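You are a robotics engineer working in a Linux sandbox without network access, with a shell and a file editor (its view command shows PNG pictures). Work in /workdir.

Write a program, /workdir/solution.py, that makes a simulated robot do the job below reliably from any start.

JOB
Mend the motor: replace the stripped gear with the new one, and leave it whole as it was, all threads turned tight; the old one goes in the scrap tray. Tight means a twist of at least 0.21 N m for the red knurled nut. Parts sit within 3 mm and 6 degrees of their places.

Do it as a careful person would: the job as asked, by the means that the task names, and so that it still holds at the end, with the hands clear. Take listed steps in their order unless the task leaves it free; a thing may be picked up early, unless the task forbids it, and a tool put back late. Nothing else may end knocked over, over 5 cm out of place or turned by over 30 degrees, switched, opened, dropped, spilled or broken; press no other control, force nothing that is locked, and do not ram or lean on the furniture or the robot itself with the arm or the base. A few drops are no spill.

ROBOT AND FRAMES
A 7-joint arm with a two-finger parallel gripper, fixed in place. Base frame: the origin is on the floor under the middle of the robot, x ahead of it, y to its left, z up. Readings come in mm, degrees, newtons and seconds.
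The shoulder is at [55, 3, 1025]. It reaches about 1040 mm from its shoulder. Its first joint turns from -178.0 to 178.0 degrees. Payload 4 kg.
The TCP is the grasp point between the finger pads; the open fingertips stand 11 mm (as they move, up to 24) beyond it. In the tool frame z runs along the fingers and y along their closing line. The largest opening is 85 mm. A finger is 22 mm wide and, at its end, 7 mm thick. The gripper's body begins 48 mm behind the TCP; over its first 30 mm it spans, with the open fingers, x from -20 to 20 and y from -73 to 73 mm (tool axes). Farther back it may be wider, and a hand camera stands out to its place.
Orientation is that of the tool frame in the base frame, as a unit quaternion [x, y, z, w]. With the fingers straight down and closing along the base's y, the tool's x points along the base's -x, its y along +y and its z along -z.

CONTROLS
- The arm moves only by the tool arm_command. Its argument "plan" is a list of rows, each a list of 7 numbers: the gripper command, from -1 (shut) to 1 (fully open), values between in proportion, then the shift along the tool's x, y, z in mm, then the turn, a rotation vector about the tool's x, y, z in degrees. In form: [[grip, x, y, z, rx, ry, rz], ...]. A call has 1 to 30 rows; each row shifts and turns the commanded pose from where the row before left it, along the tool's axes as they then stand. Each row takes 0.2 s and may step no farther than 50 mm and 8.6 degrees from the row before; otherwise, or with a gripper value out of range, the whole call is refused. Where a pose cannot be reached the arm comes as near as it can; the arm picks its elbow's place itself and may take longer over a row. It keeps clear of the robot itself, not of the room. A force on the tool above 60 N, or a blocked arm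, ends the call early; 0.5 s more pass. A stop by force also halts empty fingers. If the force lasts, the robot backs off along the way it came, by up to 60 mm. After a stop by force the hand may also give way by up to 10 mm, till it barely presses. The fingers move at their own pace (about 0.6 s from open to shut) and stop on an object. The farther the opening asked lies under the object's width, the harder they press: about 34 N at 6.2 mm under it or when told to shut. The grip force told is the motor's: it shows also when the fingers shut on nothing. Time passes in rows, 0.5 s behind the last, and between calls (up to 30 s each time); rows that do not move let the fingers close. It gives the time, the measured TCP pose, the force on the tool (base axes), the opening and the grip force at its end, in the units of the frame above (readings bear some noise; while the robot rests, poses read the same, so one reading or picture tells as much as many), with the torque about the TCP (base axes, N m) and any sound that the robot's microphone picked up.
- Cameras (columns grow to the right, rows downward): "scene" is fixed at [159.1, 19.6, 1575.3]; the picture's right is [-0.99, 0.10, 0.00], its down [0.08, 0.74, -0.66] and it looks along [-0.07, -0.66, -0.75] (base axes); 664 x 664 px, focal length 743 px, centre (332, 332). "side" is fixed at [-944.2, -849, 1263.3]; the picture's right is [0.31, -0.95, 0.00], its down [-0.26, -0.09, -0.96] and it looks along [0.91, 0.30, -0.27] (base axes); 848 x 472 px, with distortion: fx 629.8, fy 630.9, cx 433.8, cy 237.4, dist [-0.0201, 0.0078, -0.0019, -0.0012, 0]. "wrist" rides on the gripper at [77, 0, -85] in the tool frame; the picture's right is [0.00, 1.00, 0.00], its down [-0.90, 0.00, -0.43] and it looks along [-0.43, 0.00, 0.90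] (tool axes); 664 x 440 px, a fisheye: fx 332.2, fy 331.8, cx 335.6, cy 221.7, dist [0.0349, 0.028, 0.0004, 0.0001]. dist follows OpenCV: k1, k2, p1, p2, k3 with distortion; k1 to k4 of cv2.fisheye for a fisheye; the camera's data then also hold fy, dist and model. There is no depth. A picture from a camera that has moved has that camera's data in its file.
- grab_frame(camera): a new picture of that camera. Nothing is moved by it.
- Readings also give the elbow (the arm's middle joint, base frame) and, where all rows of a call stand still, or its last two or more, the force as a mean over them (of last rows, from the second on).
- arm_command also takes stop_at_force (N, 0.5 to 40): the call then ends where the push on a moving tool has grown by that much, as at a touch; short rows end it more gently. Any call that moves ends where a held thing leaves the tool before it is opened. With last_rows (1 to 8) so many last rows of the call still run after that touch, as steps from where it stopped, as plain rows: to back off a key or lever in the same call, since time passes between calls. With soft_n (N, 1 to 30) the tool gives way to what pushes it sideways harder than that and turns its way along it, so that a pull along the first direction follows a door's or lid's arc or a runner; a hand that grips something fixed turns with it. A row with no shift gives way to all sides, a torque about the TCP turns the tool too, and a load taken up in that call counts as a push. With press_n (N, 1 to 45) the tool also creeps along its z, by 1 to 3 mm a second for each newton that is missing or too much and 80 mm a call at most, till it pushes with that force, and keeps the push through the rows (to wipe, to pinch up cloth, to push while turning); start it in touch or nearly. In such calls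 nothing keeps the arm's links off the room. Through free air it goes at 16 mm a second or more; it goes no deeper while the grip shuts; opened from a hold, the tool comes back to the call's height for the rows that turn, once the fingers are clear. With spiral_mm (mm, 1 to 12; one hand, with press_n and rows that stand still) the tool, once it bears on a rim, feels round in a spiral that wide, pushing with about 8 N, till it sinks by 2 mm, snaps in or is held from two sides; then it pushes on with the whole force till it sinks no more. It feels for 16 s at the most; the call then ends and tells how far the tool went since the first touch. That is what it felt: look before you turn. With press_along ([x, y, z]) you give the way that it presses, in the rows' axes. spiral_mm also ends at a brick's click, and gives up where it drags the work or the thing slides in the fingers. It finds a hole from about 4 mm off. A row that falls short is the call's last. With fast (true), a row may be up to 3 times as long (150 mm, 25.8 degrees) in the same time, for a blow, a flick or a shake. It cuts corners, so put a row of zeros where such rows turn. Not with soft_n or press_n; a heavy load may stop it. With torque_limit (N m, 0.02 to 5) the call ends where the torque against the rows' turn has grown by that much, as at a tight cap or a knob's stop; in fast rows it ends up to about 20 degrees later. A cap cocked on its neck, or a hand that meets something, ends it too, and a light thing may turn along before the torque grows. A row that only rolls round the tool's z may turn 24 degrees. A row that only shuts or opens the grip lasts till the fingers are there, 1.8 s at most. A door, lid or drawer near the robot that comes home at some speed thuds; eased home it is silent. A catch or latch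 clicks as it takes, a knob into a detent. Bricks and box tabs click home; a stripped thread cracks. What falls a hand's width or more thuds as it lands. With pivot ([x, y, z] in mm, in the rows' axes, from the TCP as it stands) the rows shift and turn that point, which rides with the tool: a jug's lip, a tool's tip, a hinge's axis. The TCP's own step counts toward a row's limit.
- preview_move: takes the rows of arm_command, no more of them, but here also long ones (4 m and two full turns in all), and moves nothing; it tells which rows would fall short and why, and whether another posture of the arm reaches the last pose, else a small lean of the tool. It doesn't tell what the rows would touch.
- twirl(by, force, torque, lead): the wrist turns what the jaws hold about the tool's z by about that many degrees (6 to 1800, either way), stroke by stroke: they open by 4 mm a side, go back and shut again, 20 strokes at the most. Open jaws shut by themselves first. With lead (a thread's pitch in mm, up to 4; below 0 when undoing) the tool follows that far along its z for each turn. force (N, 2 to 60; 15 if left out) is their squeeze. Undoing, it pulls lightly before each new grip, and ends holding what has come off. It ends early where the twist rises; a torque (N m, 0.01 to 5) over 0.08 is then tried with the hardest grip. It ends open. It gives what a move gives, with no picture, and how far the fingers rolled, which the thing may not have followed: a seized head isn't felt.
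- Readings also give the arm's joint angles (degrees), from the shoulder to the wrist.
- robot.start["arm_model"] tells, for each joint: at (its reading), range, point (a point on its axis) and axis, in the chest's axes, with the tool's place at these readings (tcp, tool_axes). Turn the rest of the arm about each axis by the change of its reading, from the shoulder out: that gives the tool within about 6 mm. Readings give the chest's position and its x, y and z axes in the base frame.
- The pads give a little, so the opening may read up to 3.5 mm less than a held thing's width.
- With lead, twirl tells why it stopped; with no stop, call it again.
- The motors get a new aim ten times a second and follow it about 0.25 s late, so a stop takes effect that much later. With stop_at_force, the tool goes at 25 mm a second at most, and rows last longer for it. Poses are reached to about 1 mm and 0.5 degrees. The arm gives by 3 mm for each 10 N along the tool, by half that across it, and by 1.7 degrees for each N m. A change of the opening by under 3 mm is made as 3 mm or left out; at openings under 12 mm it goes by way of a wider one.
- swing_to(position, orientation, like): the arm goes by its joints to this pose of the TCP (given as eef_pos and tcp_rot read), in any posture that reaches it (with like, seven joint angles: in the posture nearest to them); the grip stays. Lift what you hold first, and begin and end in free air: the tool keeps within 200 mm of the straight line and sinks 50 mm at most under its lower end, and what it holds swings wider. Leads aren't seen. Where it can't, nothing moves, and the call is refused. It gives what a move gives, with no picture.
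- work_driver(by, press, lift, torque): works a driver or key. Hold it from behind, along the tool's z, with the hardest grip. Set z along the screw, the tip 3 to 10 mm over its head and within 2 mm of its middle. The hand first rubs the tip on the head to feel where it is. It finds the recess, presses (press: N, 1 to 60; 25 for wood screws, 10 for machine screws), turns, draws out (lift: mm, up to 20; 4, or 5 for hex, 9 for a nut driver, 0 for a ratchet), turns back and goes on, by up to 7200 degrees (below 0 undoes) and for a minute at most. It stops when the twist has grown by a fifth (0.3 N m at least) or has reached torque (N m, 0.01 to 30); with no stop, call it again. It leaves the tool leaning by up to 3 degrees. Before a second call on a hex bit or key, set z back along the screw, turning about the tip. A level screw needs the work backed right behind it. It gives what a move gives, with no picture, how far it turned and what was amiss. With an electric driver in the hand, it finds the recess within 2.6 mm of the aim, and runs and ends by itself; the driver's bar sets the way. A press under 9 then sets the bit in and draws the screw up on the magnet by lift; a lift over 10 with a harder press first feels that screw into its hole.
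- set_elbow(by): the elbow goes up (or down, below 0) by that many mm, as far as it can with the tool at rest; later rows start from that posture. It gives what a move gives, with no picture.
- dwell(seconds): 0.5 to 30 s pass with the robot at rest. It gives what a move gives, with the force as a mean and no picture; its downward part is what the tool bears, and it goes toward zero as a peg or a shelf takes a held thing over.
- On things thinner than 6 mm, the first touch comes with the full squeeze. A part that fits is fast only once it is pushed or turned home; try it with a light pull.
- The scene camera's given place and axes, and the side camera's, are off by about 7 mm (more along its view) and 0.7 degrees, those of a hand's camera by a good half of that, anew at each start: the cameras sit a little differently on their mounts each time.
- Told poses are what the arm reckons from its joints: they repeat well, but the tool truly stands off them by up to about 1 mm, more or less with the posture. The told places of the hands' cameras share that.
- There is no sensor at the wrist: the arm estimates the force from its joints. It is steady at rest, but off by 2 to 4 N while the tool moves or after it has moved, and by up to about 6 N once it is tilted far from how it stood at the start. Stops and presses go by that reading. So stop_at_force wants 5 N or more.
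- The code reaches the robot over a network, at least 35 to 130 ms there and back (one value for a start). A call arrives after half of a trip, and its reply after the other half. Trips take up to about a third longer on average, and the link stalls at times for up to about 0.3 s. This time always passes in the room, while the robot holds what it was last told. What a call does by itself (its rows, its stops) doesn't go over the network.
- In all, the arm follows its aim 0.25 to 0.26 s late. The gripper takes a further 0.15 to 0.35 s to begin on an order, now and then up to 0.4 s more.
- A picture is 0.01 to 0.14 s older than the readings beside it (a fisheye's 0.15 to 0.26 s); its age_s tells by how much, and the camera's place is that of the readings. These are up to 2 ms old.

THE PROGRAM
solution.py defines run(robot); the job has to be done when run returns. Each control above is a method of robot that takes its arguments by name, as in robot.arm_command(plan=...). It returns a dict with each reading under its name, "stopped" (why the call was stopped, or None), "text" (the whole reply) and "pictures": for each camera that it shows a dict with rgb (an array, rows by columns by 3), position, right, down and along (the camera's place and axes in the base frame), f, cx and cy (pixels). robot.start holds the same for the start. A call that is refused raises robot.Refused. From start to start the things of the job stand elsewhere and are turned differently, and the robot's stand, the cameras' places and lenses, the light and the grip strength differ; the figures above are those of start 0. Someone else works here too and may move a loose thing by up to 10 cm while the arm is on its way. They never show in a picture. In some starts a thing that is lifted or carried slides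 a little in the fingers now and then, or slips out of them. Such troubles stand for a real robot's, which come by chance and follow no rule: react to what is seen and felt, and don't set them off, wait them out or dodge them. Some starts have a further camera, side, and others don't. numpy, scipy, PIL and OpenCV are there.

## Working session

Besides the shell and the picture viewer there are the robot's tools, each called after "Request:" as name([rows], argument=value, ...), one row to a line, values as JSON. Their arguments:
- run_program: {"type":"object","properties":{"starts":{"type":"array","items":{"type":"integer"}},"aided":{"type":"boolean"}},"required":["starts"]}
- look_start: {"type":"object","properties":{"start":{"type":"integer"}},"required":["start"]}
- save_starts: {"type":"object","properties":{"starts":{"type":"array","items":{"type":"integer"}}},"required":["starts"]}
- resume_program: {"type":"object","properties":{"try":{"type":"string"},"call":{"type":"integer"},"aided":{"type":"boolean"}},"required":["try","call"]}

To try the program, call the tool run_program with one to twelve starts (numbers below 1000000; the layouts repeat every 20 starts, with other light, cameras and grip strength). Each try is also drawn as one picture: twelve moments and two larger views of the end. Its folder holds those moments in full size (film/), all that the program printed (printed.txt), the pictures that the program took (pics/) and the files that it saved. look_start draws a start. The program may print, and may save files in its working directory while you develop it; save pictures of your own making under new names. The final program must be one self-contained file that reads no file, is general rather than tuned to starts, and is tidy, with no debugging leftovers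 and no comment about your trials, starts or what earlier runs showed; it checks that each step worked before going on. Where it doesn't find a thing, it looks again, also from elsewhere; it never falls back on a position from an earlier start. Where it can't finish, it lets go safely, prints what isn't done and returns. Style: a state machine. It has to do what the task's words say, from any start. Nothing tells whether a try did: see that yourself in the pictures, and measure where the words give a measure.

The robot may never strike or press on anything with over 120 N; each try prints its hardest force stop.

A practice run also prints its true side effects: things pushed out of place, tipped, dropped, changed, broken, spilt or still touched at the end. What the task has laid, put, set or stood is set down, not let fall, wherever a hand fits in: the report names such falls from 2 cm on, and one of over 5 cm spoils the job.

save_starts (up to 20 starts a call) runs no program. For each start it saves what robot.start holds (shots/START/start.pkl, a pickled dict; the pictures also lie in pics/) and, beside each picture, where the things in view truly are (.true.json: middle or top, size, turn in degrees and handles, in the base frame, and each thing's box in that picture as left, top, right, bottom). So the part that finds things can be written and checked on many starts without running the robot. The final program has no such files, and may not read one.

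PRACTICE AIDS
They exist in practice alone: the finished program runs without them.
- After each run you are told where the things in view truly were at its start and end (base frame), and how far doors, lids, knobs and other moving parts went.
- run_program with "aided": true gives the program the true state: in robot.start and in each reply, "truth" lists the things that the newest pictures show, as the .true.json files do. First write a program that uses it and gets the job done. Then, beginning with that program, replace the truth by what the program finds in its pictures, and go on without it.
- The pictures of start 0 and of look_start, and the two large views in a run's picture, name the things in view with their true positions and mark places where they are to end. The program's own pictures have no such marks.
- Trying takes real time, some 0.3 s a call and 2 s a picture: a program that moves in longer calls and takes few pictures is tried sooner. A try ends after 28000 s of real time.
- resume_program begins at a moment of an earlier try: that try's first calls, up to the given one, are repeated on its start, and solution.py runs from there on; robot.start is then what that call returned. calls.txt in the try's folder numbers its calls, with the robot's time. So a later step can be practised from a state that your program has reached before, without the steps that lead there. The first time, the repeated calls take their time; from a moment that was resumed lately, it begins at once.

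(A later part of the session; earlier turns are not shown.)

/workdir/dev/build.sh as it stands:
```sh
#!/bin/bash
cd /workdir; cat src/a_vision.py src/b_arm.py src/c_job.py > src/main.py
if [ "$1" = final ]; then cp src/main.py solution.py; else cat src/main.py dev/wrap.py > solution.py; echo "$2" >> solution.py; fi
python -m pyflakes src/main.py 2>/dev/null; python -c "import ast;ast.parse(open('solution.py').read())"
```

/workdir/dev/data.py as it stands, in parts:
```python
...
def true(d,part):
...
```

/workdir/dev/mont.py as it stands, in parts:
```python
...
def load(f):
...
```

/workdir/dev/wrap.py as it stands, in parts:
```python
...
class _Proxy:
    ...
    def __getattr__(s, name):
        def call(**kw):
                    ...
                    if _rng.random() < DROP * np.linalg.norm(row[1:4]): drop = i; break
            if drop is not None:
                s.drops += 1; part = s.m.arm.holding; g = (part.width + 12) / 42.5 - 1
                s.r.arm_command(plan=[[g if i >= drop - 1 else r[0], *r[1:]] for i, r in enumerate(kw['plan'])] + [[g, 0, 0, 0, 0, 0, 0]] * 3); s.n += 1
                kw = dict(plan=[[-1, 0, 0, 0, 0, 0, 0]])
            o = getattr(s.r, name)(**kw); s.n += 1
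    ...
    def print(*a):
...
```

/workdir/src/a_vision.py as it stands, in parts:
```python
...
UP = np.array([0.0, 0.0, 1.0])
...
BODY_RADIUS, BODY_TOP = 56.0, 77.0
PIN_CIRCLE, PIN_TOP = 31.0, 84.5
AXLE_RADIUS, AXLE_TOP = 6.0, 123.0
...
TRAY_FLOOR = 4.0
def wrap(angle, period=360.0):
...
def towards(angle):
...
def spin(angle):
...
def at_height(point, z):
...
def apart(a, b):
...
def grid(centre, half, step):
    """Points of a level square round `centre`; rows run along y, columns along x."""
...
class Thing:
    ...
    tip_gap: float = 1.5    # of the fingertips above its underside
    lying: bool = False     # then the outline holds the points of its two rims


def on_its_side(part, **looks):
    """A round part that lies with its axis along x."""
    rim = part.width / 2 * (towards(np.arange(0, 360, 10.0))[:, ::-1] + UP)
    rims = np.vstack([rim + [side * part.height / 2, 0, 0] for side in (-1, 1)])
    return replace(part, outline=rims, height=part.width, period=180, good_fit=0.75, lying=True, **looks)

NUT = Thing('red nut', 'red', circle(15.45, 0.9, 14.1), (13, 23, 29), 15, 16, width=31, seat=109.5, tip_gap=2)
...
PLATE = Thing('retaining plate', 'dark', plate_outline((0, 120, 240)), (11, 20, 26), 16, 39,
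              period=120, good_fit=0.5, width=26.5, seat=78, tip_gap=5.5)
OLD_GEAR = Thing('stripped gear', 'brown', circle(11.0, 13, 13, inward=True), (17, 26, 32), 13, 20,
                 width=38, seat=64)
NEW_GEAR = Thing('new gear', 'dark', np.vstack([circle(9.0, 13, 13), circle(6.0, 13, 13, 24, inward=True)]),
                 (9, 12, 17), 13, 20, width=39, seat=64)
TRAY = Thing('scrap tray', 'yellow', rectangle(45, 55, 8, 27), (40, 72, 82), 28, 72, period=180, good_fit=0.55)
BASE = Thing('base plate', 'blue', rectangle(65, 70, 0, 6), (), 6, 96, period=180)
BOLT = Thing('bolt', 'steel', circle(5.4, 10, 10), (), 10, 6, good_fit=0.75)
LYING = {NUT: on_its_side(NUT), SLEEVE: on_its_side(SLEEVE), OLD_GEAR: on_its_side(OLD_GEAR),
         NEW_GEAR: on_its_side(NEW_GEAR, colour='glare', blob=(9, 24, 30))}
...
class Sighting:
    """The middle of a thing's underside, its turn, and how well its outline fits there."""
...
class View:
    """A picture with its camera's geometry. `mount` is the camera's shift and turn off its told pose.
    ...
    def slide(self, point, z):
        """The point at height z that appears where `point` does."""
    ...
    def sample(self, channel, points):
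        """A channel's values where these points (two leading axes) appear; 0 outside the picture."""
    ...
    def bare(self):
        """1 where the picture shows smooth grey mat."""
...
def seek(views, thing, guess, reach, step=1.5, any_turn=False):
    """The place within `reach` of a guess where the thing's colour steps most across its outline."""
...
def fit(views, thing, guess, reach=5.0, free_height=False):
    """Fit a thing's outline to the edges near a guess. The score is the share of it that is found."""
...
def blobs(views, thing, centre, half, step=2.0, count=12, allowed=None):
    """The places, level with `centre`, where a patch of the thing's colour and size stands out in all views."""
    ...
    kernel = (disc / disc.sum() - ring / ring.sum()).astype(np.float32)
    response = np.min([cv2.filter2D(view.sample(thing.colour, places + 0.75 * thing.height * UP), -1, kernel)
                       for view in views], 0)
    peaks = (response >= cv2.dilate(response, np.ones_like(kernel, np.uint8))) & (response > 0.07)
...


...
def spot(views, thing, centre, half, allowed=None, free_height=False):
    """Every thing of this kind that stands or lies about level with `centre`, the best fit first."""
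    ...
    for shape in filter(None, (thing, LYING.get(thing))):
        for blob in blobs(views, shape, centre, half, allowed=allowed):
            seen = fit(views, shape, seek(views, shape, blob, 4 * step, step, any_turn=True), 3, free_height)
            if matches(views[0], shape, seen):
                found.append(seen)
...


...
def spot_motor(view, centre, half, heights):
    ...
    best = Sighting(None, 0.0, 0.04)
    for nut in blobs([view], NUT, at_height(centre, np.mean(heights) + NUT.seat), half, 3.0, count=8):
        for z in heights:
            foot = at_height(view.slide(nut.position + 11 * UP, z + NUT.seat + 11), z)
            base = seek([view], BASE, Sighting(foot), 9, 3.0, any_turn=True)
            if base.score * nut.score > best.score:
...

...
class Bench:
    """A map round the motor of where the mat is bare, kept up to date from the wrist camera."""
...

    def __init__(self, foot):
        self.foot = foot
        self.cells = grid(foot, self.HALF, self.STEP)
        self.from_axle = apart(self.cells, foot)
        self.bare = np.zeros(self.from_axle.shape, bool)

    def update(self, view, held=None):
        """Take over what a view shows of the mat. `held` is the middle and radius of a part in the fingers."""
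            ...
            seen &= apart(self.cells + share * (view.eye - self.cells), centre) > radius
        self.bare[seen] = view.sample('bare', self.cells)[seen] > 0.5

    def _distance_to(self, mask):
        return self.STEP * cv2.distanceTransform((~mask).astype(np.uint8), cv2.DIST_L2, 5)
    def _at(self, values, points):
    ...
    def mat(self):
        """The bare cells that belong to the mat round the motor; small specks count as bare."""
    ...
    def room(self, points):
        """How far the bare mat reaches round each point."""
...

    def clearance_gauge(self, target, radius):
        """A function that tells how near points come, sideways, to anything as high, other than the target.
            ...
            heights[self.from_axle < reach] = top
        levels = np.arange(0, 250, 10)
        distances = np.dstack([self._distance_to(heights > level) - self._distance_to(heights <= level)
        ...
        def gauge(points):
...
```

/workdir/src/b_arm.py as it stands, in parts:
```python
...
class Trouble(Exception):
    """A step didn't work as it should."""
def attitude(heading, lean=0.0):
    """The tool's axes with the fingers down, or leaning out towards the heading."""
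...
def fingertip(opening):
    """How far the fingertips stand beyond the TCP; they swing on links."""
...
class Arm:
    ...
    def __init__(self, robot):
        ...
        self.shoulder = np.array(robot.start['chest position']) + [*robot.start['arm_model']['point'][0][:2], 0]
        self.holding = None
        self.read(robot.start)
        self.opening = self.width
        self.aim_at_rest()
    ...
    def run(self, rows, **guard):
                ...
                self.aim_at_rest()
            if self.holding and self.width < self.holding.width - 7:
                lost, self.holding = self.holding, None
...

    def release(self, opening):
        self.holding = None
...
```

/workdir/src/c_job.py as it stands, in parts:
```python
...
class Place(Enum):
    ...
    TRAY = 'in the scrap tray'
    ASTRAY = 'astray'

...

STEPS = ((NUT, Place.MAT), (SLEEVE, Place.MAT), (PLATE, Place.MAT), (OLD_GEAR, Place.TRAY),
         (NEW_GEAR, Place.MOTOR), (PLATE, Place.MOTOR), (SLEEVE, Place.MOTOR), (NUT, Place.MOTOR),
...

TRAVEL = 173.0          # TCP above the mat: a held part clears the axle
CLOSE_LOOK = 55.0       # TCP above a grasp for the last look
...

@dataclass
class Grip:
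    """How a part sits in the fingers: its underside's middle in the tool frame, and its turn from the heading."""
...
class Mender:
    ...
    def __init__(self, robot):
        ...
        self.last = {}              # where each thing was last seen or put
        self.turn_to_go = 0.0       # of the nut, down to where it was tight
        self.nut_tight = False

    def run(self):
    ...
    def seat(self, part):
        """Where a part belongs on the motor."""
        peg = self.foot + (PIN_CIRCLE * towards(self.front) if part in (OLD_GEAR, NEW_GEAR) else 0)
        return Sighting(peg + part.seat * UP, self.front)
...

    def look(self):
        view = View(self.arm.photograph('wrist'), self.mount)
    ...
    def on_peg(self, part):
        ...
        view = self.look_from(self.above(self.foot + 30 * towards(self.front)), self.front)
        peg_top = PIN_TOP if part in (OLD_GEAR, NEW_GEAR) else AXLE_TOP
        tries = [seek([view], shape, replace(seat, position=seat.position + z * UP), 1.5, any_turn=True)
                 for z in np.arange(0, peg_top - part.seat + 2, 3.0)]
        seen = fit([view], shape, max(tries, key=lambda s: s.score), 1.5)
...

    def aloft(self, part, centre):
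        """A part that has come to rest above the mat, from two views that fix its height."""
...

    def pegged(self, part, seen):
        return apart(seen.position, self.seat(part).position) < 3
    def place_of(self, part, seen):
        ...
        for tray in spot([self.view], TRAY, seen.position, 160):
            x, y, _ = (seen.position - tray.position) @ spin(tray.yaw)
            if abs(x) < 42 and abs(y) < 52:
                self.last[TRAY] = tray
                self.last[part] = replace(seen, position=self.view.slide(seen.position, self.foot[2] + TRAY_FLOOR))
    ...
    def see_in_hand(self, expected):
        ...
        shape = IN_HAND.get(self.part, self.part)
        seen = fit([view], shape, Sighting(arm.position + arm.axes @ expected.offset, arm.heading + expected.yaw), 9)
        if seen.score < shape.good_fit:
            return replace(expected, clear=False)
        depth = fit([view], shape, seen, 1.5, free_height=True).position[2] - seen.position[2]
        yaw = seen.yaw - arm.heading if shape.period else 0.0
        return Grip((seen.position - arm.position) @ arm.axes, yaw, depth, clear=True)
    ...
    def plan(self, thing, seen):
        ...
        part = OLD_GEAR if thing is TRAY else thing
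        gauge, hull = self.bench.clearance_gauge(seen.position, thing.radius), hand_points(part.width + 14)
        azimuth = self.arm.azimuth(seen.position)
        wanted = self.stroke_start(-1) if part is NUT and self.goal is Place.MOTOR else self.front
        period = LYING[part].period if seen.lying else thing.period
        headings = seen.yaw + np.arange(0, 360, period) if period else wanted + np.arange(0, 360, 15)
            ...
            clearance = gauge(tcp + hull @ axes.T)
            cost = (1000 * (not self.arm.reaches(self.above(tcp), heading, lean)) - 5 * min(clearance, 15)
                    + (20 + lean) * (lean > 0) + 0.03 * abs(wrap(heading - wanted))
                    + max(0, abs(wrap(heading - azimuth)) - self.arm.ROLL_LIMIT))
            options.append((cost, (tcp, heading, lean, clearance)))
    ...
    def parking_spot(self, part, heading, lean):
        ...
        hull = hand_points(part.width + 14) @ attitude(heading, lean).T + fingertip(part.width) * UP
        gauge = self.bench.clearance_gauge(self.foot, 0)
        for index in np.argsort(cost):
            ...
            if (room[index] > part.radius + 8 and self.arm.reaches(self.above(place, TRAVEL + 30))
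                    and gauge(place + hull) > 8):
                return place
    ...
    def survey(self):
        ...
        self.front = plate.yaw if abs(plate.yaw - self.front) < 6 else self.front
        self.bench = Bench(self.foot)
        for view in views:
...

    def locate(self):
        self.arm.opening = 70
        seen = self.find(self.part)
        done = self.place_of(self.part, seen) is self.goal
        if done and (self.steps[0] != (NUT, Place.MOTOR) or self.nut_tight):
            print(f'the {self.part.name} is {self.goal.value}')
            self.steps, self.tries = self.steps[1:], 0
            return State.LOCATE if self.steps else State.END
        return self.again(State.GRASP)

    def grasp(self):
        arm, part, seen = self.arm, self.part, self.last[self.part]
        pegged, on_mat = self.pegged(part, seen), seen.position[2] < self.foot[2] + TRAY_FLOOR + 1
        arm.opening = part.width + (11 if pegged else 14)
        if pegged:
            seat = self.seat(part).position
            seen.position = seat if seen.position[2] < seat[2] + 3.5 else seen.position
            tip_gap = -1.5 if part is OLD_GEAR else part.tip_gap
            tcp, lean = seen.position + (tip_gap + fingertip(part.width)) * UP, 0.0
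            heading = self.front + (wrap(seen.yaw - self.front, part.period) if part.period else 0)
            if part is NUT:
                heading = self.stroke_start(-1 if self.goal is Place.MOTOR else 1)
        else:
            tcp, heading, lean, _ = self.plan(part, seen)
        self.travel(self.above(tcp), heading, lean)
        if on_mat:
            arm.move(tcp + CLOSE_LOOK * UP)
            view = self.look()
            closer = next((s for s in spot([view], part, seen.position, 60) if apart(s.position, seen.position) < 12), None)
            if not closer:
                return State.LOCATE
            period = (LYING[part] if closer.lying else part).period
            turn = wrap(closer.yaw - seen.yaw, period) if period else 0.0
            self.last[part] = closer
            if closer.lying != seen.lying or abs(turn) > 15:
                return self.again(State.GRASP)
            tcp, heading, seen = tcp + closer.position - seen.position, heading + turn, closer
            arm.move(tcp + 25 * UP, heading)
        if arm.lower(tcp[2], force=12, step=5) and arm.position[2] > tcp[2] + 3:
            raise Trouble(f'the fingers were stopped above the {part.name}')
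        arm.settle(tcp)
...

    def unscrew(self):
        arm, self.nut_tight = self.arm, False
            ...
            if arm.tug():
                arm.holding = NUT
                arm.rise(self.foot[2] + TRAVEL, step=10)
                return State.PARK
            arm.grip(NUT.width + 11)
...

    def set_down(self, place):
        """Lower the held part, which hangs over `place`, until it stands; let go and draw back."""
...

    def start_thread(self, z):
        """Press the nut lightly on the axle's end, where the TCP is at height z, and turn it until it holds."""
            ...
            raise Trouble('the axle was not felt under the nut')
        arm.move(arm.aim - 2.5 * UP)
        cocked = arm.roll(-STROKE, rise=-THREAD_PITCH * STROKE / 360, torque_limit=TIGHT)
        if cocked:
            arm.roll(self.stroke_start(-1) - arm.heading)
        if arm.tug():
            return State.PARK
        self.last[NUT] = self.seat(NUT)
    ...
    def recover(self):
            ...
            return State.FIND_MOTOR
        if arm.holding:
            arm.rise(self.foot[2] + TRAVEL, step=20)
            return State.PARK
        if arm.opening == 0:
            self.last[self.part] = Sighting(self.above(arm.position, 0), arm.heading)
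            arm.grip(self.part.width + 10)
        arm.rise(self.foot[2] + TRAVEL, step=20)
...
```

View /tmp/m.png

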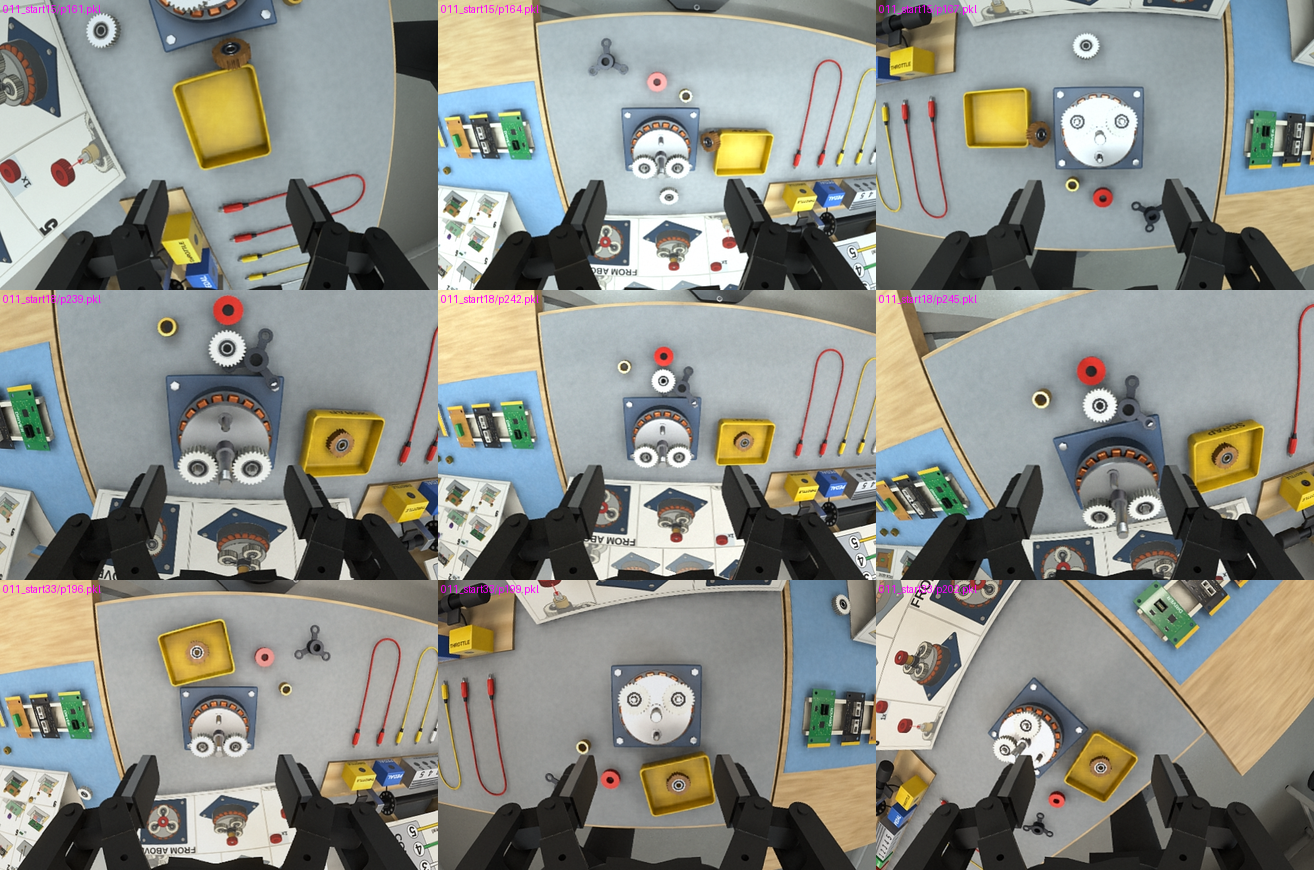

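```bash
cd /workdir; python - <<'E'
def edit(p):
    global s, path
    path=p; s=open(p).read()
def rep(a,b):
    global s
    assert s.count(a)==1,(s.count(a),a)
    s=s.replace(a,b)
def between(a,b,new):
    global s
    i=s.index(a); j=s.index(b,i); s=s[:i]+new+s[j:]
def save(): open(path,'w').write(s)

edit('src/a_vision.py')
rep("""        self.bare = np.zeros(self.from_axle.shape, bool)
""","""        self.bare = np.zeros(self.from_axle.shape, bool)
        self.once_mat = self.from_axle < BASE.radius
""")
rep("""        self.bare[seen] = view.sample('bare', self.cells)[seen] > 0.5
""","""        self.bare[seen] = view.sample('bare', self.cells)[seen] > 0.5
        self.once_mat |= self.mat()
""")
between("    def clearance_gauge(","        levels = np.arange","""    def was_free(self, points):
        return self._at(self._distance_to(self.once_mat), points) < 12

    def clearance_gauge(self, known, target=None, radius=0.0):
        \"\"\"A function that tells how near points come, sideways, to anything as high, other than a target.

        Apart from the motor and the `known` things, what isn't bare mat is taken to be as high as a tray,
        and to rise like a leaning card away from the mat.
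        \"\"\"
        flat = self.mat() | (self.from_axle < BASE.radius + 6)
        if target is not None:
            flat |= apart(self.cells, target) < radius + 14
        if TRAY in known:
            flat |= within(self.cells, known[TRAY], 45 + 14, 55 + 14)
        heights = np.where(flat, 0, np.maximum(TRAY.height, 1.8 * self._distance_to(flat)))
        for thing, seen in known.items():
            if thing is TRAY:
                heights[within(self.cells, seen, 47, 57) & ~within(self.cells, seen, 41, 51)] = TRAY.height
            else:
                heights[apart(self.cells, seen.position) < thing.width / 2 + 2] = thing.height
        heights[within(self.cells, self.motor, 68, 73)] = BOLT.height
        for reach, top in ((BODY_RADIUS, BODY_TOP - 15), (BODY_RADIUS - 5, BODY_TOP),
                           (PIN_CIRCLE + 4, PIN_TOP), (AXLE_RADIUS + 4, AXLE_TOP)):
            heights[self.from_axle < reach] = top
""")
rep("""    def __init__(self, foot):
        self.foot = foot
        self.cells = grid(foot, self.HALF, self.STEP)
        self.from_axle = apart(self.cells, foot)
""","""    def __init__(self, motor):
        self.motor, self.foot = motor, motor.position
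        self.cells = grid(self.foot, self.HALF, self.STEP)
        self.from_axle = apart(self.cells, self.foot)
""")
rep("""    lying: bool = False

""","""    lying: bool = False


def within(points, seen, half_x, half_y):
    \"\"\"Whether points lie over a rectangle that is placed and turned like a sighting.\"\"\"
    return (abs((points - seen.position) @ spin(seen.yaw))[..., :2] < (half_x, half_y)).all(-1)

""")
save()

edit('src/b_arm.py')
rep("""        self.holding = None
        self.read(robot.start)
""","""        self.holding, self.held_width = None, 0.0
        self.read(robot.start)
""")
rep("self.width < self.holding.width - 7","self.width < 0.7 * self.held_width")
rep("""    def release(self, opening):""","""    def hold(self, part):
        self.holding, self.held_width = part, self.width

    def release(self, opening):""")
save()

edit('src/c_job.py')
rep("TRAVEL = 173.0          # TCP above the mat: a held part clears the axle","TRAVEL = 173.0          # TCP above the mat, for looking and for the empty hand\nHEADROOM = 9.0          # of a carried part over what it passes")
rep("""        self.turn_to_go = 0.0       # of the nut, down to where it was tight
        self.nut_tight = False
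""","""        self.blocked = []           # headings at which the fingers didn't get at the present part
        self.turn_to_go = 0.0       # of the nut, down to where it was tight
        self.nut_tight = self.gear_set_down = False
""")
rep("""    def look(self):""","""    def carry(self, tcp, heading, lean=0.0):
        \"\"\"Take the held part over to where `tcp` is, no higher than what it passes demands.\"\"\"
        arm = self.arm
        nearest = apart(np.linspace(arm.aim, tcp, 40), self.foot).min()
        top = AXLE_TOP if nearest < 65 or lean or abs(arm.lean) > 5 else PIN_TOP if nearest < 125 else TRAY.height
        self.lift(top, step=20)
        arm.move(at_height(tcp, arm.aim[2]), heading, lean)

    def lift(self, top, step):
        \"\"\"Raise the held part until it clears that height.\"\"\"
        self.arm.rise(self.foot[2] + top + HEADROOM + np.linalg.norm(self.grip.offset), step)

    def porch(self):
        \"\"\"A place before the motor by way of which a gear passes the axle and the other gears.\"\"\"
        return at_height(self.foot + 80 * towards(self.front), self.arm.aim[2])

    def others(self, part):
        \"\"\"The last sightings of all loose things but one.\"\"\"
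        return {thing: seen for thing, seen in self.last.items() if thing is not part}

    def look(self):""")
between("    def aloft(","    def pegged(","""    def astray(self, part, centre):
        \"\"\"A part that rests on or against something, from two views that fix its height.\"\"\"
        turn = -math.copysign(70, wrap(self.front - self.arm.azimuth(self.foot)))
        views = [self.look_from(self.above(centre, TRAVEL + 25), self.front + k * turn) for k in (0, 1)]
        taken = [self.foot + PIN_CIRCLE * towards(self.front + a) for a in (120, 240)] * (part is NEW_GEAR)
        taken += [seen.position for thing, seen in self.others(part).items()
                  if thing is not TRAY and apart(seen.position, self.foot) > BODY_RADIUS]
        found = [seen for z in range(0, int(AXLE_TOP) + 8, 8)
                 for seen in spot(views, part, self.above(centre, z), 120, self.bench.was_free, free_height=True)]
        if not found and part in LYING:
            found = [replace(blob, position=blob.position + (0.75 * part.width - part.height / 2) * UP)
                     for z in range(int(10 - 0.75 * part.width), 12, 3)
                     for blob in blobs(views, LYING[part], self.above(centre, z), 120, allowed=self.bench.was_free)
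                     if blob.score > 0.14 and apart(blob.position, self.foot) > BODY_RADIUS + 5]
        found = [seen for seen in found if all(apart(seen.position, place) > 12 for place in taken)]
        return max(found, key=lambda seen: seen.score, default=None)

    def find(self, thing):
        \"\"\"Look where the thing last was, then over the whole mat, then on and against other things.\"\"\"
        last = self.last.get(thing)
        centre = last.position if last else self.foot
        if last and apart(centre, self.foot) < BODY_RADIUS + 5:
            seen = self.on_peg(thing)
        else:
            seen = last and self.confirm(thing, last)
        for pose in self.lookouts():
            if not seen:
                guesses = self.on_mat(self.look_from(*pose), thing, centre, 400)
                seen = next(filter(None, (self.confirm(thing, guess) for guess in guesses[:2])), None)
        for place in (centre, self.foot)[:1 + (apart(centre, self.foot) > 40)]:
            if not seen and thing is not TRAY:
                seen = self.astray(thing, place)
        if not seen:
            self.tries += 3
            raise Trouble(f'the {thing.name} is nowhere to be seen')
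        self.remember(thing, seen)
        return seen

    def remember(self, thing, seen):
        \"\"\"Keep a sighting; of the turns that look alike, take the one nearest to the turn it had.\"\"\"
        if thing.period and thing in self.last:
            seen.yaw = self.last[thing].yaw + wrap(seen.yaw - self.last[thing].yaw, thing.period)
        self.last[thing] = seen

""")
rep("""            x, y, _ = (seen.position - tray.position) @ spin(tray.yaw)
            if abs(x) < 42 and abs(y) < 52:
""","""            if within(seen.position, tray, 42, 52):
""")
rep("""        seen = fit([view], shape, Sighting(arm.position + arm.axes @ expected.offset, arm.heading + expected.yaw), 9)
""","""        nearest_arm = arm.heading + wrap(expected.yaw, PLATE.period)
        seen = fit([view], shape, Sighting(arm.position + arm.axes @ expected.offset, nearest_arm), 9)
""")
rep("yaw = seen.yaw - arm.heading if shape.period else 0.0","yaw = expected.yaw + seen.yaw - nearest_arm if shape.period else 0.0")
rep("""        gauge, hull = self.bench.clearance_gauge(seen.position, thing.radius), hand_points(part.width + 14)
        azimuth = self.arm.azimuth(seen.position)
        wanted = self.stroke_start(-1) if part is NUT and self.goal is Place.MOTOR else self.front
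""","""        gauge = self.bench.clearance_gauge(self.others(thing), seen.position, thing.radius)
        hull, azimuth = hand_points(part.width + 14), self.arm.azimuth(seen.position)
        wanted = self.stroke_start(-1) if part is NUT and self.goal is Place.MOTOR else self.front
""")
rep("""- 5 * min(clearance, 15)
                    + (20 + lean) * (lean > 0) + 0.03 * abs(wrap(heading - wanted))
""","""- 6 * min(clearance, 12)
                    + (20 + lean) * (lean > 0) + 0.05 * abs(wrap(heading - wanted))
                    + 40 * sum(abs(wrap(heading - other, 180)) < 20 for other in self.blocked)
""")
rep("gauge = self.bench.clearance_gauge(self.foot, 0)","gauge = self.bench.clearance_gauge(self.others(part))")
rep("and gauge(place + hull) > 8):","and gauge(place + hull) > 12):")
rep("self.bench = Bench(self.foot)","self.bench = Bench(self.motor)")
between("    def locate(","    def unscrew(","""    def locate(self):
        self.arm.opening = 70
        part, goal = self.steps[0]
        if goal is Place.TRAY and not self.gear_set_down:
            self.find(TRAY)
        done = self.place_of(part, self.find(part)) is goal
        if done and goal is Place.TRAY and not self.gear_set_down:
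            done = self.gear_set_down = self.tries > 5 or self.plan(part, self.last[part])[3] < 0
        if not done or (part is NUT and goal is Place.MOTOR and not self.nut_tight):
            return self.again(State.GRASP)
        print(f'the {part.name} is {goal.value}')
        self.steps, self.tries, self.blocked = self.steps[1:], 0, []
        return State.LOCATE if self.steps else State.END

    def grasp(self):
        arm, part, seen = self.arm, self.part, self.last[self.part]
        pegged, on_mat = self.pegged(part, seen), seen.position[2] < self.foot[2] + TRAY_FLOOR + 1
        arm.opening = part.width + (11 if pegged else 14)
        if pegged:
            seat = self.seat(part).position
            seen.position = seat if seen.position[2] < seat[2] + 3.5 else seen.position
            tip_gap = -1.5 if part is OLD_GEAR else part.tip_gap
            tcp, lean = seen.position + (tip_gap + fingertip(part.width)) * UP, 0.0
            heading = self.front + (wrap(seen.yaw - self.front, part.period) if part.period else 0)
            if part is NUT:
                heading = self.stroke_start(-1 if self.goal is Place.MOTOR else 1)
        else:
            tcp, heading, lean, _ = self.plan(part, seen)
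        self.travel(self.above(tcp), heading, lean)
        if on_mat and seen.score > part.good_fit:
            arm.move(tcp + CLOSE_LOOK * UP)
            closer = [s for s in spot([self.look()], part, seen.position, 60) if apart(s.position, seen.position) < 12]
            if not closer:
                return State.LOCATE
            self.remember(part, closer[0])
            first, seen = seen, closer[0]
            period = (LYING[part] if seen.lying else part).period
            turn = wrap(seen.yaw - first.yaw, period) if period else 0.0
            if seen.lying != first.lying or abs(turn) > 15:
                return self.again(State.GRASP)
            tcp, heading = tcp + seen.position - first.position, heading + turn
            arm.move(tcp + 25 * UP, heading)
        short = arm.position[2] - tcp[2] if arm.lower(tcp[2], force=12, step=5) else 0.0
        if short > part.height - part.tip_gap - 3:
            self.blocked.append(heading)
            raise Trouble(f'the fingers were stopped above the {part.name}')
        arm.settle(tcp + (short + 1.5) * (short > 1) * UP)
        arm.grip(0)
        if arm.width < 10:
            raise Trouble(f'the fingers missed the {part.name}')
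        square = abs(arm.width - part.width) < 3 and short < 3 and not seen.lying
        self.grip = Grip((seen.position - arm.position) @ arm.axes, wrap(seen.yaw - heading) * bool(part.period), lean=lean)
        if seen.lying:
            self.grip.lean -= math.copysign(TIP_UP, lean)
            self.grip.offset += part.width / 2 * UP @ arm.axes - 12 * UP @ attitude(0, self.grip.lean)
        if pegged and part is NUT:
            return State.SCREW if self.goal is Place.MOTOR else State.UNSCREW
        arm.hold(part)
        if pegged:
            self.lift(peg_top(part), step=6)
            if part in GEARS:
                arm.move(self.porch())
        if self.goal is Place.TRAY and square:
            return State.SCRAP
        if self.goal is Place.MOTOR and square and on_mat and not lean:
            self.grip = self.see_in_hand(self.grip)
            return State.INSTALL
        return State.PARK

""")
rep("""                arm.holding = NUT
                arm.rise(self.foot[2] + TRAVEL, step=10)
""","""                arm.hold(NUT)
                self.lift(AXLE_TOP, step=10)
""")
between("    def set_down(","    def start_thread(","""    def set_down(self, place, heading, lean):
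        \"\"\"Carry the held part to a place and lower it until it stands; let go and draw back.\"\"\"
        arm, part = self.arm, self.arm.holding
        tcp = place - attitude(heading, lean) @ self.grip.offset
        self.carry(tcp, heading, lean)
        arm.move(tcp + 28 * UP)
        if not arm.lower(tcp[2] - 15, force=6):
            raise Trouble(f'nothing was felt under the {part.name}')
        if arm.position[2] > tcp[2] + 15:
            raise Trouble(f'something is in the way of the {part.name}')
        self.last[part] = Sighting(place, arm.heading + self.grip.yaw)
        arm.release(max(arm.width, part.width) + 10)
        arm.rise(arm.aim[2] + 25, step=13)

    def park(self):
        arm, part = self.arm, self.arm.holding
        heading, lean = self.front - self.grip.yaw, self.grip.lean
        if lean > 0:
            heading = arm.heading if arm.lean > 0 else arm.azimuth(self.foot)
        elif part is NUT and not lean:
            heading = arm.heading
        self.set_down(self.parking_spot(part, heading, lean), heading, lean)
        return State.LOCATE

    def scrap(self):
        tray = self.last[TRAY]
        _, heading, lean, _ = self.plan(TRAY, tray)
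        self.set_down(tray.position + TRAY_FLOOR * UP, heading, lean)
        self.gear_set_down = True
        return State.LOCATE

    def install(self):
        \"\"\"Put the held part on its axle or pin; one that has slid in the fingers is set down and taken anew.\"\"\"
        arm, part, seat = self.arm, self.part, self.seat(self.part).position
        heading = arm.heading if part is NUT else self.front - self.grip.yaw
        if part in GEARS:
            self.carry(self.porch(), heading)
            arm.move(at_height(seat, arm.aim[2]))
        else:
            self.carry(seat, heading)
        before, now = self.grip, self.see_in_hand(self.grip)
        slid = before.clear and (not now.clear or np.linalg.norm(now.offset - before.offset) > 1.2
                                 or abs(now.depth - before.depth) > 3)
        if slid and self.tries < 6:
            print(f'the {part.name} has slid in the fingers')
            return State.PARK
        heading = heading if part is NUT else self.front - now.yaw
        tcp, peg = seat - attitude(heading) @ now.offset, peg_top(part) - part.seat
        arm.move(at_height(tcp, arm.aim[2]), heading)
        if arm.lower(tcp[2] + peg + 4, step=5):
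            return State.PARK
        arm.settle(tcp + (peg + 4) * UP)
        if part is NUT:
            return self.start_thread(tcp[2] + peg)
        for along, across, turn in NUDGES:
            threaded = arm.position[2] < tcp[2] + peg - 5
            if threaded:
                arm.move(arm.aim, heading + turn)
            else:
                arm.move(at_height(tcp + spin(heading) @ [along, across, 0], arm.aim[2]), heading)
            arm.lower(tcp[2] - 3, force=12 if threaded else 8)
            short = arm.position[2] - tcp[2]
            if short < 1.8:
                break
            arm.rise(arm.aim[2] + 3)
        if short > (4 if part is PLATE else 10):
            self.lift(peg_top(part), step=6)
            return State.PARK
        self.last[part] = self.seat(part)
        arm.release(part.width + 10)
        arm.rise(arm.aim[2] + 20, step=10)
        return State.LOCATE

""")
rep("""        arm.move(arm.aim - 2.5 * UP)
        cocked""","""        arm.roll(self.stroke_start(-1) - arm.heading)
        arm.move(arm.aim - 2.5 * UP)
        cocked""")
rep("""        if arm.holding:
            arm.rise(self.foot[2] + TRAVEL, step=20)
            return State.PARK
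""","""        if arm.holding:
            arm.rise(self.foot[2] + TRAVEL, step=20)
            self.look()
            return State.PARK
""")
rep("""            self.last[self.part] = Sighting(self.above(arm.position, 0), arm.heading)
""","""            self.last[self.part] = Sighting(self.above(arm.position, 0), self.last[self.part].yaw)
""")
rep("peg = self.foot + (PIN_CIRCLE * towards(self.front) if part in (OLD_GEAR, NEW_GEAR) else 0)","peg = self.foot + (PIN_CIRCLE * towards(self.front) if part in GEARS else 0)")
rep("""        peg_top = PIN_TOP if part in (OLD_GEAR, NEW_GEAR) else AXLE_TOP
""","")
rep("np.arange(0, peg_top - part.seat + 2, 3.0)","np.arange(0, peg_top(part) - part.seat + 2, 3.0)")
rep("""@dataclass
class Grip:""","""def peg_top(part):
    return PIN_TOP if part in GEARS else AXLE_TOP


@dataclass
class Grip:""")
rep("STEPS = (","GEARS = (OLD_GEAR, NEW_GEAR)\nSTEPS = (")
save()
edit('dev/wrap.py')
rep("'aloft'","'astray'")
rep("""                s.r.arm_command(plan=[[g if i >= drop - 1 else r[0], *r[1:]] for i, r in enumerate(kw['plan'])] + [[g, 0, 0, 0, 0, 0, 0]] * 3); s.n += 1
""","""                s.r.arm_command(plan=([[g if i >= drop - 1 else r[0], *r[1:]] for i, r in enumerate(kw['plan'][:drop + 3])] + [[g, 0, 0, 0, 0, 0, 0]] * 3)[:30]); s.n += 1
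""")
rep("""            if drop is not None:
                s.truth""","""            if drop is not None:
                o['stopped'] = 'the held thing left the tool (injected)'
                s.truth""")
save()
E
dev/build.sh dev "DROP = 1 / 450"; sed -n '/def stroke_start/,/def parking/p' src/c_job.py; sed -n '/def start_thread/,/def screw/p' src/c_job.py
```

```text
    def stroke_start(self, sense):
        """The heading from which a stroke on the nut goes anticlockwise (1) or clockwise (-1)."""
        return self.arm.azimuth(self.foot) - sense * STROKE / 2

    def parking_spot(self, part, heading, lean):
    def start_thread(self, z):
        """Press the nut lightly on the axle's end, where the TCP is at height z, and turn it until it holds."""
        arm = self.arm
        if not arm.lower(z - 12, force=6, step=2):
            raise Trouble('the axle was not felt under the nut')
        arm.roll(self.stroke_start(-1) - arm.heading)
        arm.move(arm.aim - 2.5 * UP)
        cocked = arm.roll(-STROKE, rise=-THREAD_PITCH * STROKE / 360, torque_limit=TIGHT)
        if cocked:
            arm.roll(self.stroke_start(-1) - arm.heading)
        if arm.tug():
            return State.PARK
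        self.last[NUT] = self.seat(NUT)
        self.turn_to_go -= STROKE
        arm.release(NUT.width + 11)
        arm.roll(self.stroke_start(-1) - arm.heading)
        return State.SCREW

    def screw(self):
```

```bash
cd /workdir; cat > dev/ed.py <<'E'
s=path=None
def edit(p):
    global s, path
    path=p; s=open(p).read()
def rep(a,b):
    global s
    assert s.count(a)==1,(s.count(a),a)
    s=s.replace(a,b)
def between(a,b,new):
    global s
    i=s.index(a); j=s.index(b,i); s=s[:i]+new+s[j:]
def save(): open(path,'w').write(s)
E
PYTHONPATH=dev python - <<'E'
from ed import *
edit('src/a_vision.py')
rep("view.sample(thing.colour, places + 0.75 * thing.height * UP), -1, kernel)\n                       for view in views], 0)","view.sample(thing.colour, places), -1, kernel) for view in views], 0)")
rep("""        for blob in blobs(views, shape, centre, half, allowed=allowed):
            seen = fit(views, shape, seek(views, shape, blob, 4 * step, step, any_turn=True), 3, free_height)
""","""        for blob in blobs(views, shape, centre + 0.75 * shape.height * UP, half, allowed=allowed):
            guess = seek(views, shape, Sighting(at_height(blob.position, centre[2])), 4 * step, step, any_turn=True)
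            seen = fit(views, shape, guess, 3, free_height)
""")
rep("""    for nut in blobs([view], NUT, at_height(centre, np.mean(heights) + NUT.seat), half, 3.0, count=8):
        for z in heights:
            foot = at_height(view.slide(nut.position + 11 * UP, z + NUT.seat + 11), z)
""","""    rise = NUT.seat + 0.75 * NUT.height
    for nut in blobs([view], NUT, at_height(centre, np.mean(heights) + rise), half, 3.0, count=8):
        for z in heights:
            foot = at_height(view.slide(nut.position, z + rise), z)
""")
save()
edit('src/c_job.py')
rep("self.above(centre, z), 120, self.bench.was_free, free_height=True)]","self.above(centre, z), 120, self.bench.near_mat, free_height=True)]")
rep("""            found = [replace(blob, position=blob.position + (0.75 * part.width - part.height / 2) * UP)
                     for z in range(int(10 - 0.75 * part.width), 12, 3)
""","""            found = [replace(blob, position=blob.position - part.height / 2 * UP) for z in range(10, 32, 3)
""")
between("    def locate(","    def grasp(","""    def locate(self):
        self.arm.opening = 70
        part, goal = self.steps[0]
        if self.place_of(part, self.find(part)) is goal and self.finished():
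            print(f'the {part.name} is {goal.value}')
            self.steps, self.tries, self.blocked = self.steps[1:], 0, []
            return State.LOCATE if self.steps else State.END
        if goal is Place.TRAY:
            self.gear_set_down = False
            self.find(TRAY)
        return self.again(State.GRASP)

    def finished(self):
        \"\"\"A nut in its place has yet to be tight; a gear that fell into the tray is laid anew if there is room.\"\"\"
        if self.goal is Place.TRAY:
            return self.gear_set_down or self.tries > 5 or self.plan(OLD_GEAR, self.last[OLD_GEAR])[3] < 0
        return self.nut_tight or self.steps[0] != (NUT, Place.MOTOR)

""")
rep("if on_mat and seen.score > part.good_fit:","if on_mat and seen.score >= part.good_fit:")
rep("short > part.height - part.tip_gap - 3:","short > part.height - part.tip_gap - 4.5:")
rep("if arm.width < 10:","if arm.width < 2 * AXLE_RADIUS + 0.5:")
rep("""            self.grip = self.see_in_hand(self.grip)
            return State.INSTALL
""","""            self.grip = self.see_in_hand(self.grip)
            if self.grip.clear or self.tries > 2:
                return State.INSTALL
""")
rep("""        if part in GEARS:
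            self.carry(self.porch(), heading)
            arm.move(at_height(seat, arm.aim[2]))
        else:
            self.carry(seat, heading)
""","""        self.carry(self.porch() if part in GEARS else seat, heading)
""")
save()
E
dev/build.sh dev "DROP = 1 / 450"; cat > /tmp/t.py <<'E'
import sys; sys.path.insert(0,'/workdir/dev')
from data import *
import re
# blob fallback on the leaning gear of run 011 start 15
L=open('/workdir/runs/011_start15/log.txt').read().split('\n')
idx=[i for i,l in enumerate(L) if l.startswith(' > aloft')]
for i in idx[:3]:
    ns=[int(l.split()[0]) for l in L[:i] if 'PIC' in l][-2:]
    ds=[load('/workdir/runs/011_start15/p%03d.pkl'%n) for n in ns]; vs=[View(d,d['mount']) for d in ds]; foot=ds[0]['foot']
    print(L[i][:150]); c=true(ds[0],OLD_GEAR)[0]+6.5*UP; print('true centre',c)
    for part in LYING:
        bl=[b for z in range(10,32,3) for b in blobs(vs,LYING[part],foot+z*UP,160) if apart(b.position,foot)>61]
        bl.sort(key=lambda b:-b.score); seen=[]
        for b in bl:
            if all(apart(b.position,o.position)>15 for o in seen): seen.append(b)
        print(' ',part.name,[(b.position.round().tolist(),round(b.score,2)) for b in seen[:4]])
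E
python /tmp/t.py
```

```text
 > aloft (stripped gear, [346.3, -468.3, 741.3]) -> S([343.2, -471.2, 747.5] y-0.0 s0.74) TRUE ([345.0, -470.0, 755.5], 39.0, 127)
true centre [ 345. -470.  762.]
  red nut [([202.0, -463.0, 763.0], 0.58)]
  brass sleeve [([402.0, -497.0, 766.0], 0.3), ([358.0, -441.0, 763.0], 0.26), ([428.0, -397.0, 772.0], 0.22), ([446.0, -651.0, 751.0], 0.19)]
  stripped gear [([342.0, -471.0, 772.0], 0.32), ([202.0, -463.0, 751.0], 0.11)]
  new gear [([410.0, -673.0, 772.0], 0.23), ([446.0, -637.0, 769.0], 0.23), ([384.0, -611.0, 772.0], 0.12), ([254.0, -445.0, 757.0], 0.11)]
```

```bash
cd /workdir; ls; ls runs | tail -30; wc -l src/*.py; cat dev/build.sh
```

```text
dev
pics
runs
shots
solution.py
src
start0
versions
008_start2
008_start8
009_start1
009_start12
009_start2
009_start8
010_start0
010_start10
010_start11
010_start12
010_start13
010_start3
010_start4
010_start5
010_start6
010_start7
010_start8
010_start9
011_start14
011_start15
011_start16
011_start17
011_start18
011_start19
011_start21
011_start22
011_start28
011_start29
011_start32
011_start33
   479 src/a_vision.py
   176 src/b_arm.py
   603 src/c_job.py
  1258 src/main.py
  2516 total
#!/bin/bash
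cd /workdir; cat src/a_vision.py src/b_arm.py src/c_job.py > src/main.py
if [ "$1" = final ]; then cp src/main.py solution.py; else cat src/main.py dev/wrap.py > solution.py; echo "$2" >> solution.py; fi
python -m pyflakes src/main.py 2>/dev/null; python -c "import ast;ast.parse(open('solution.py').read())"
```

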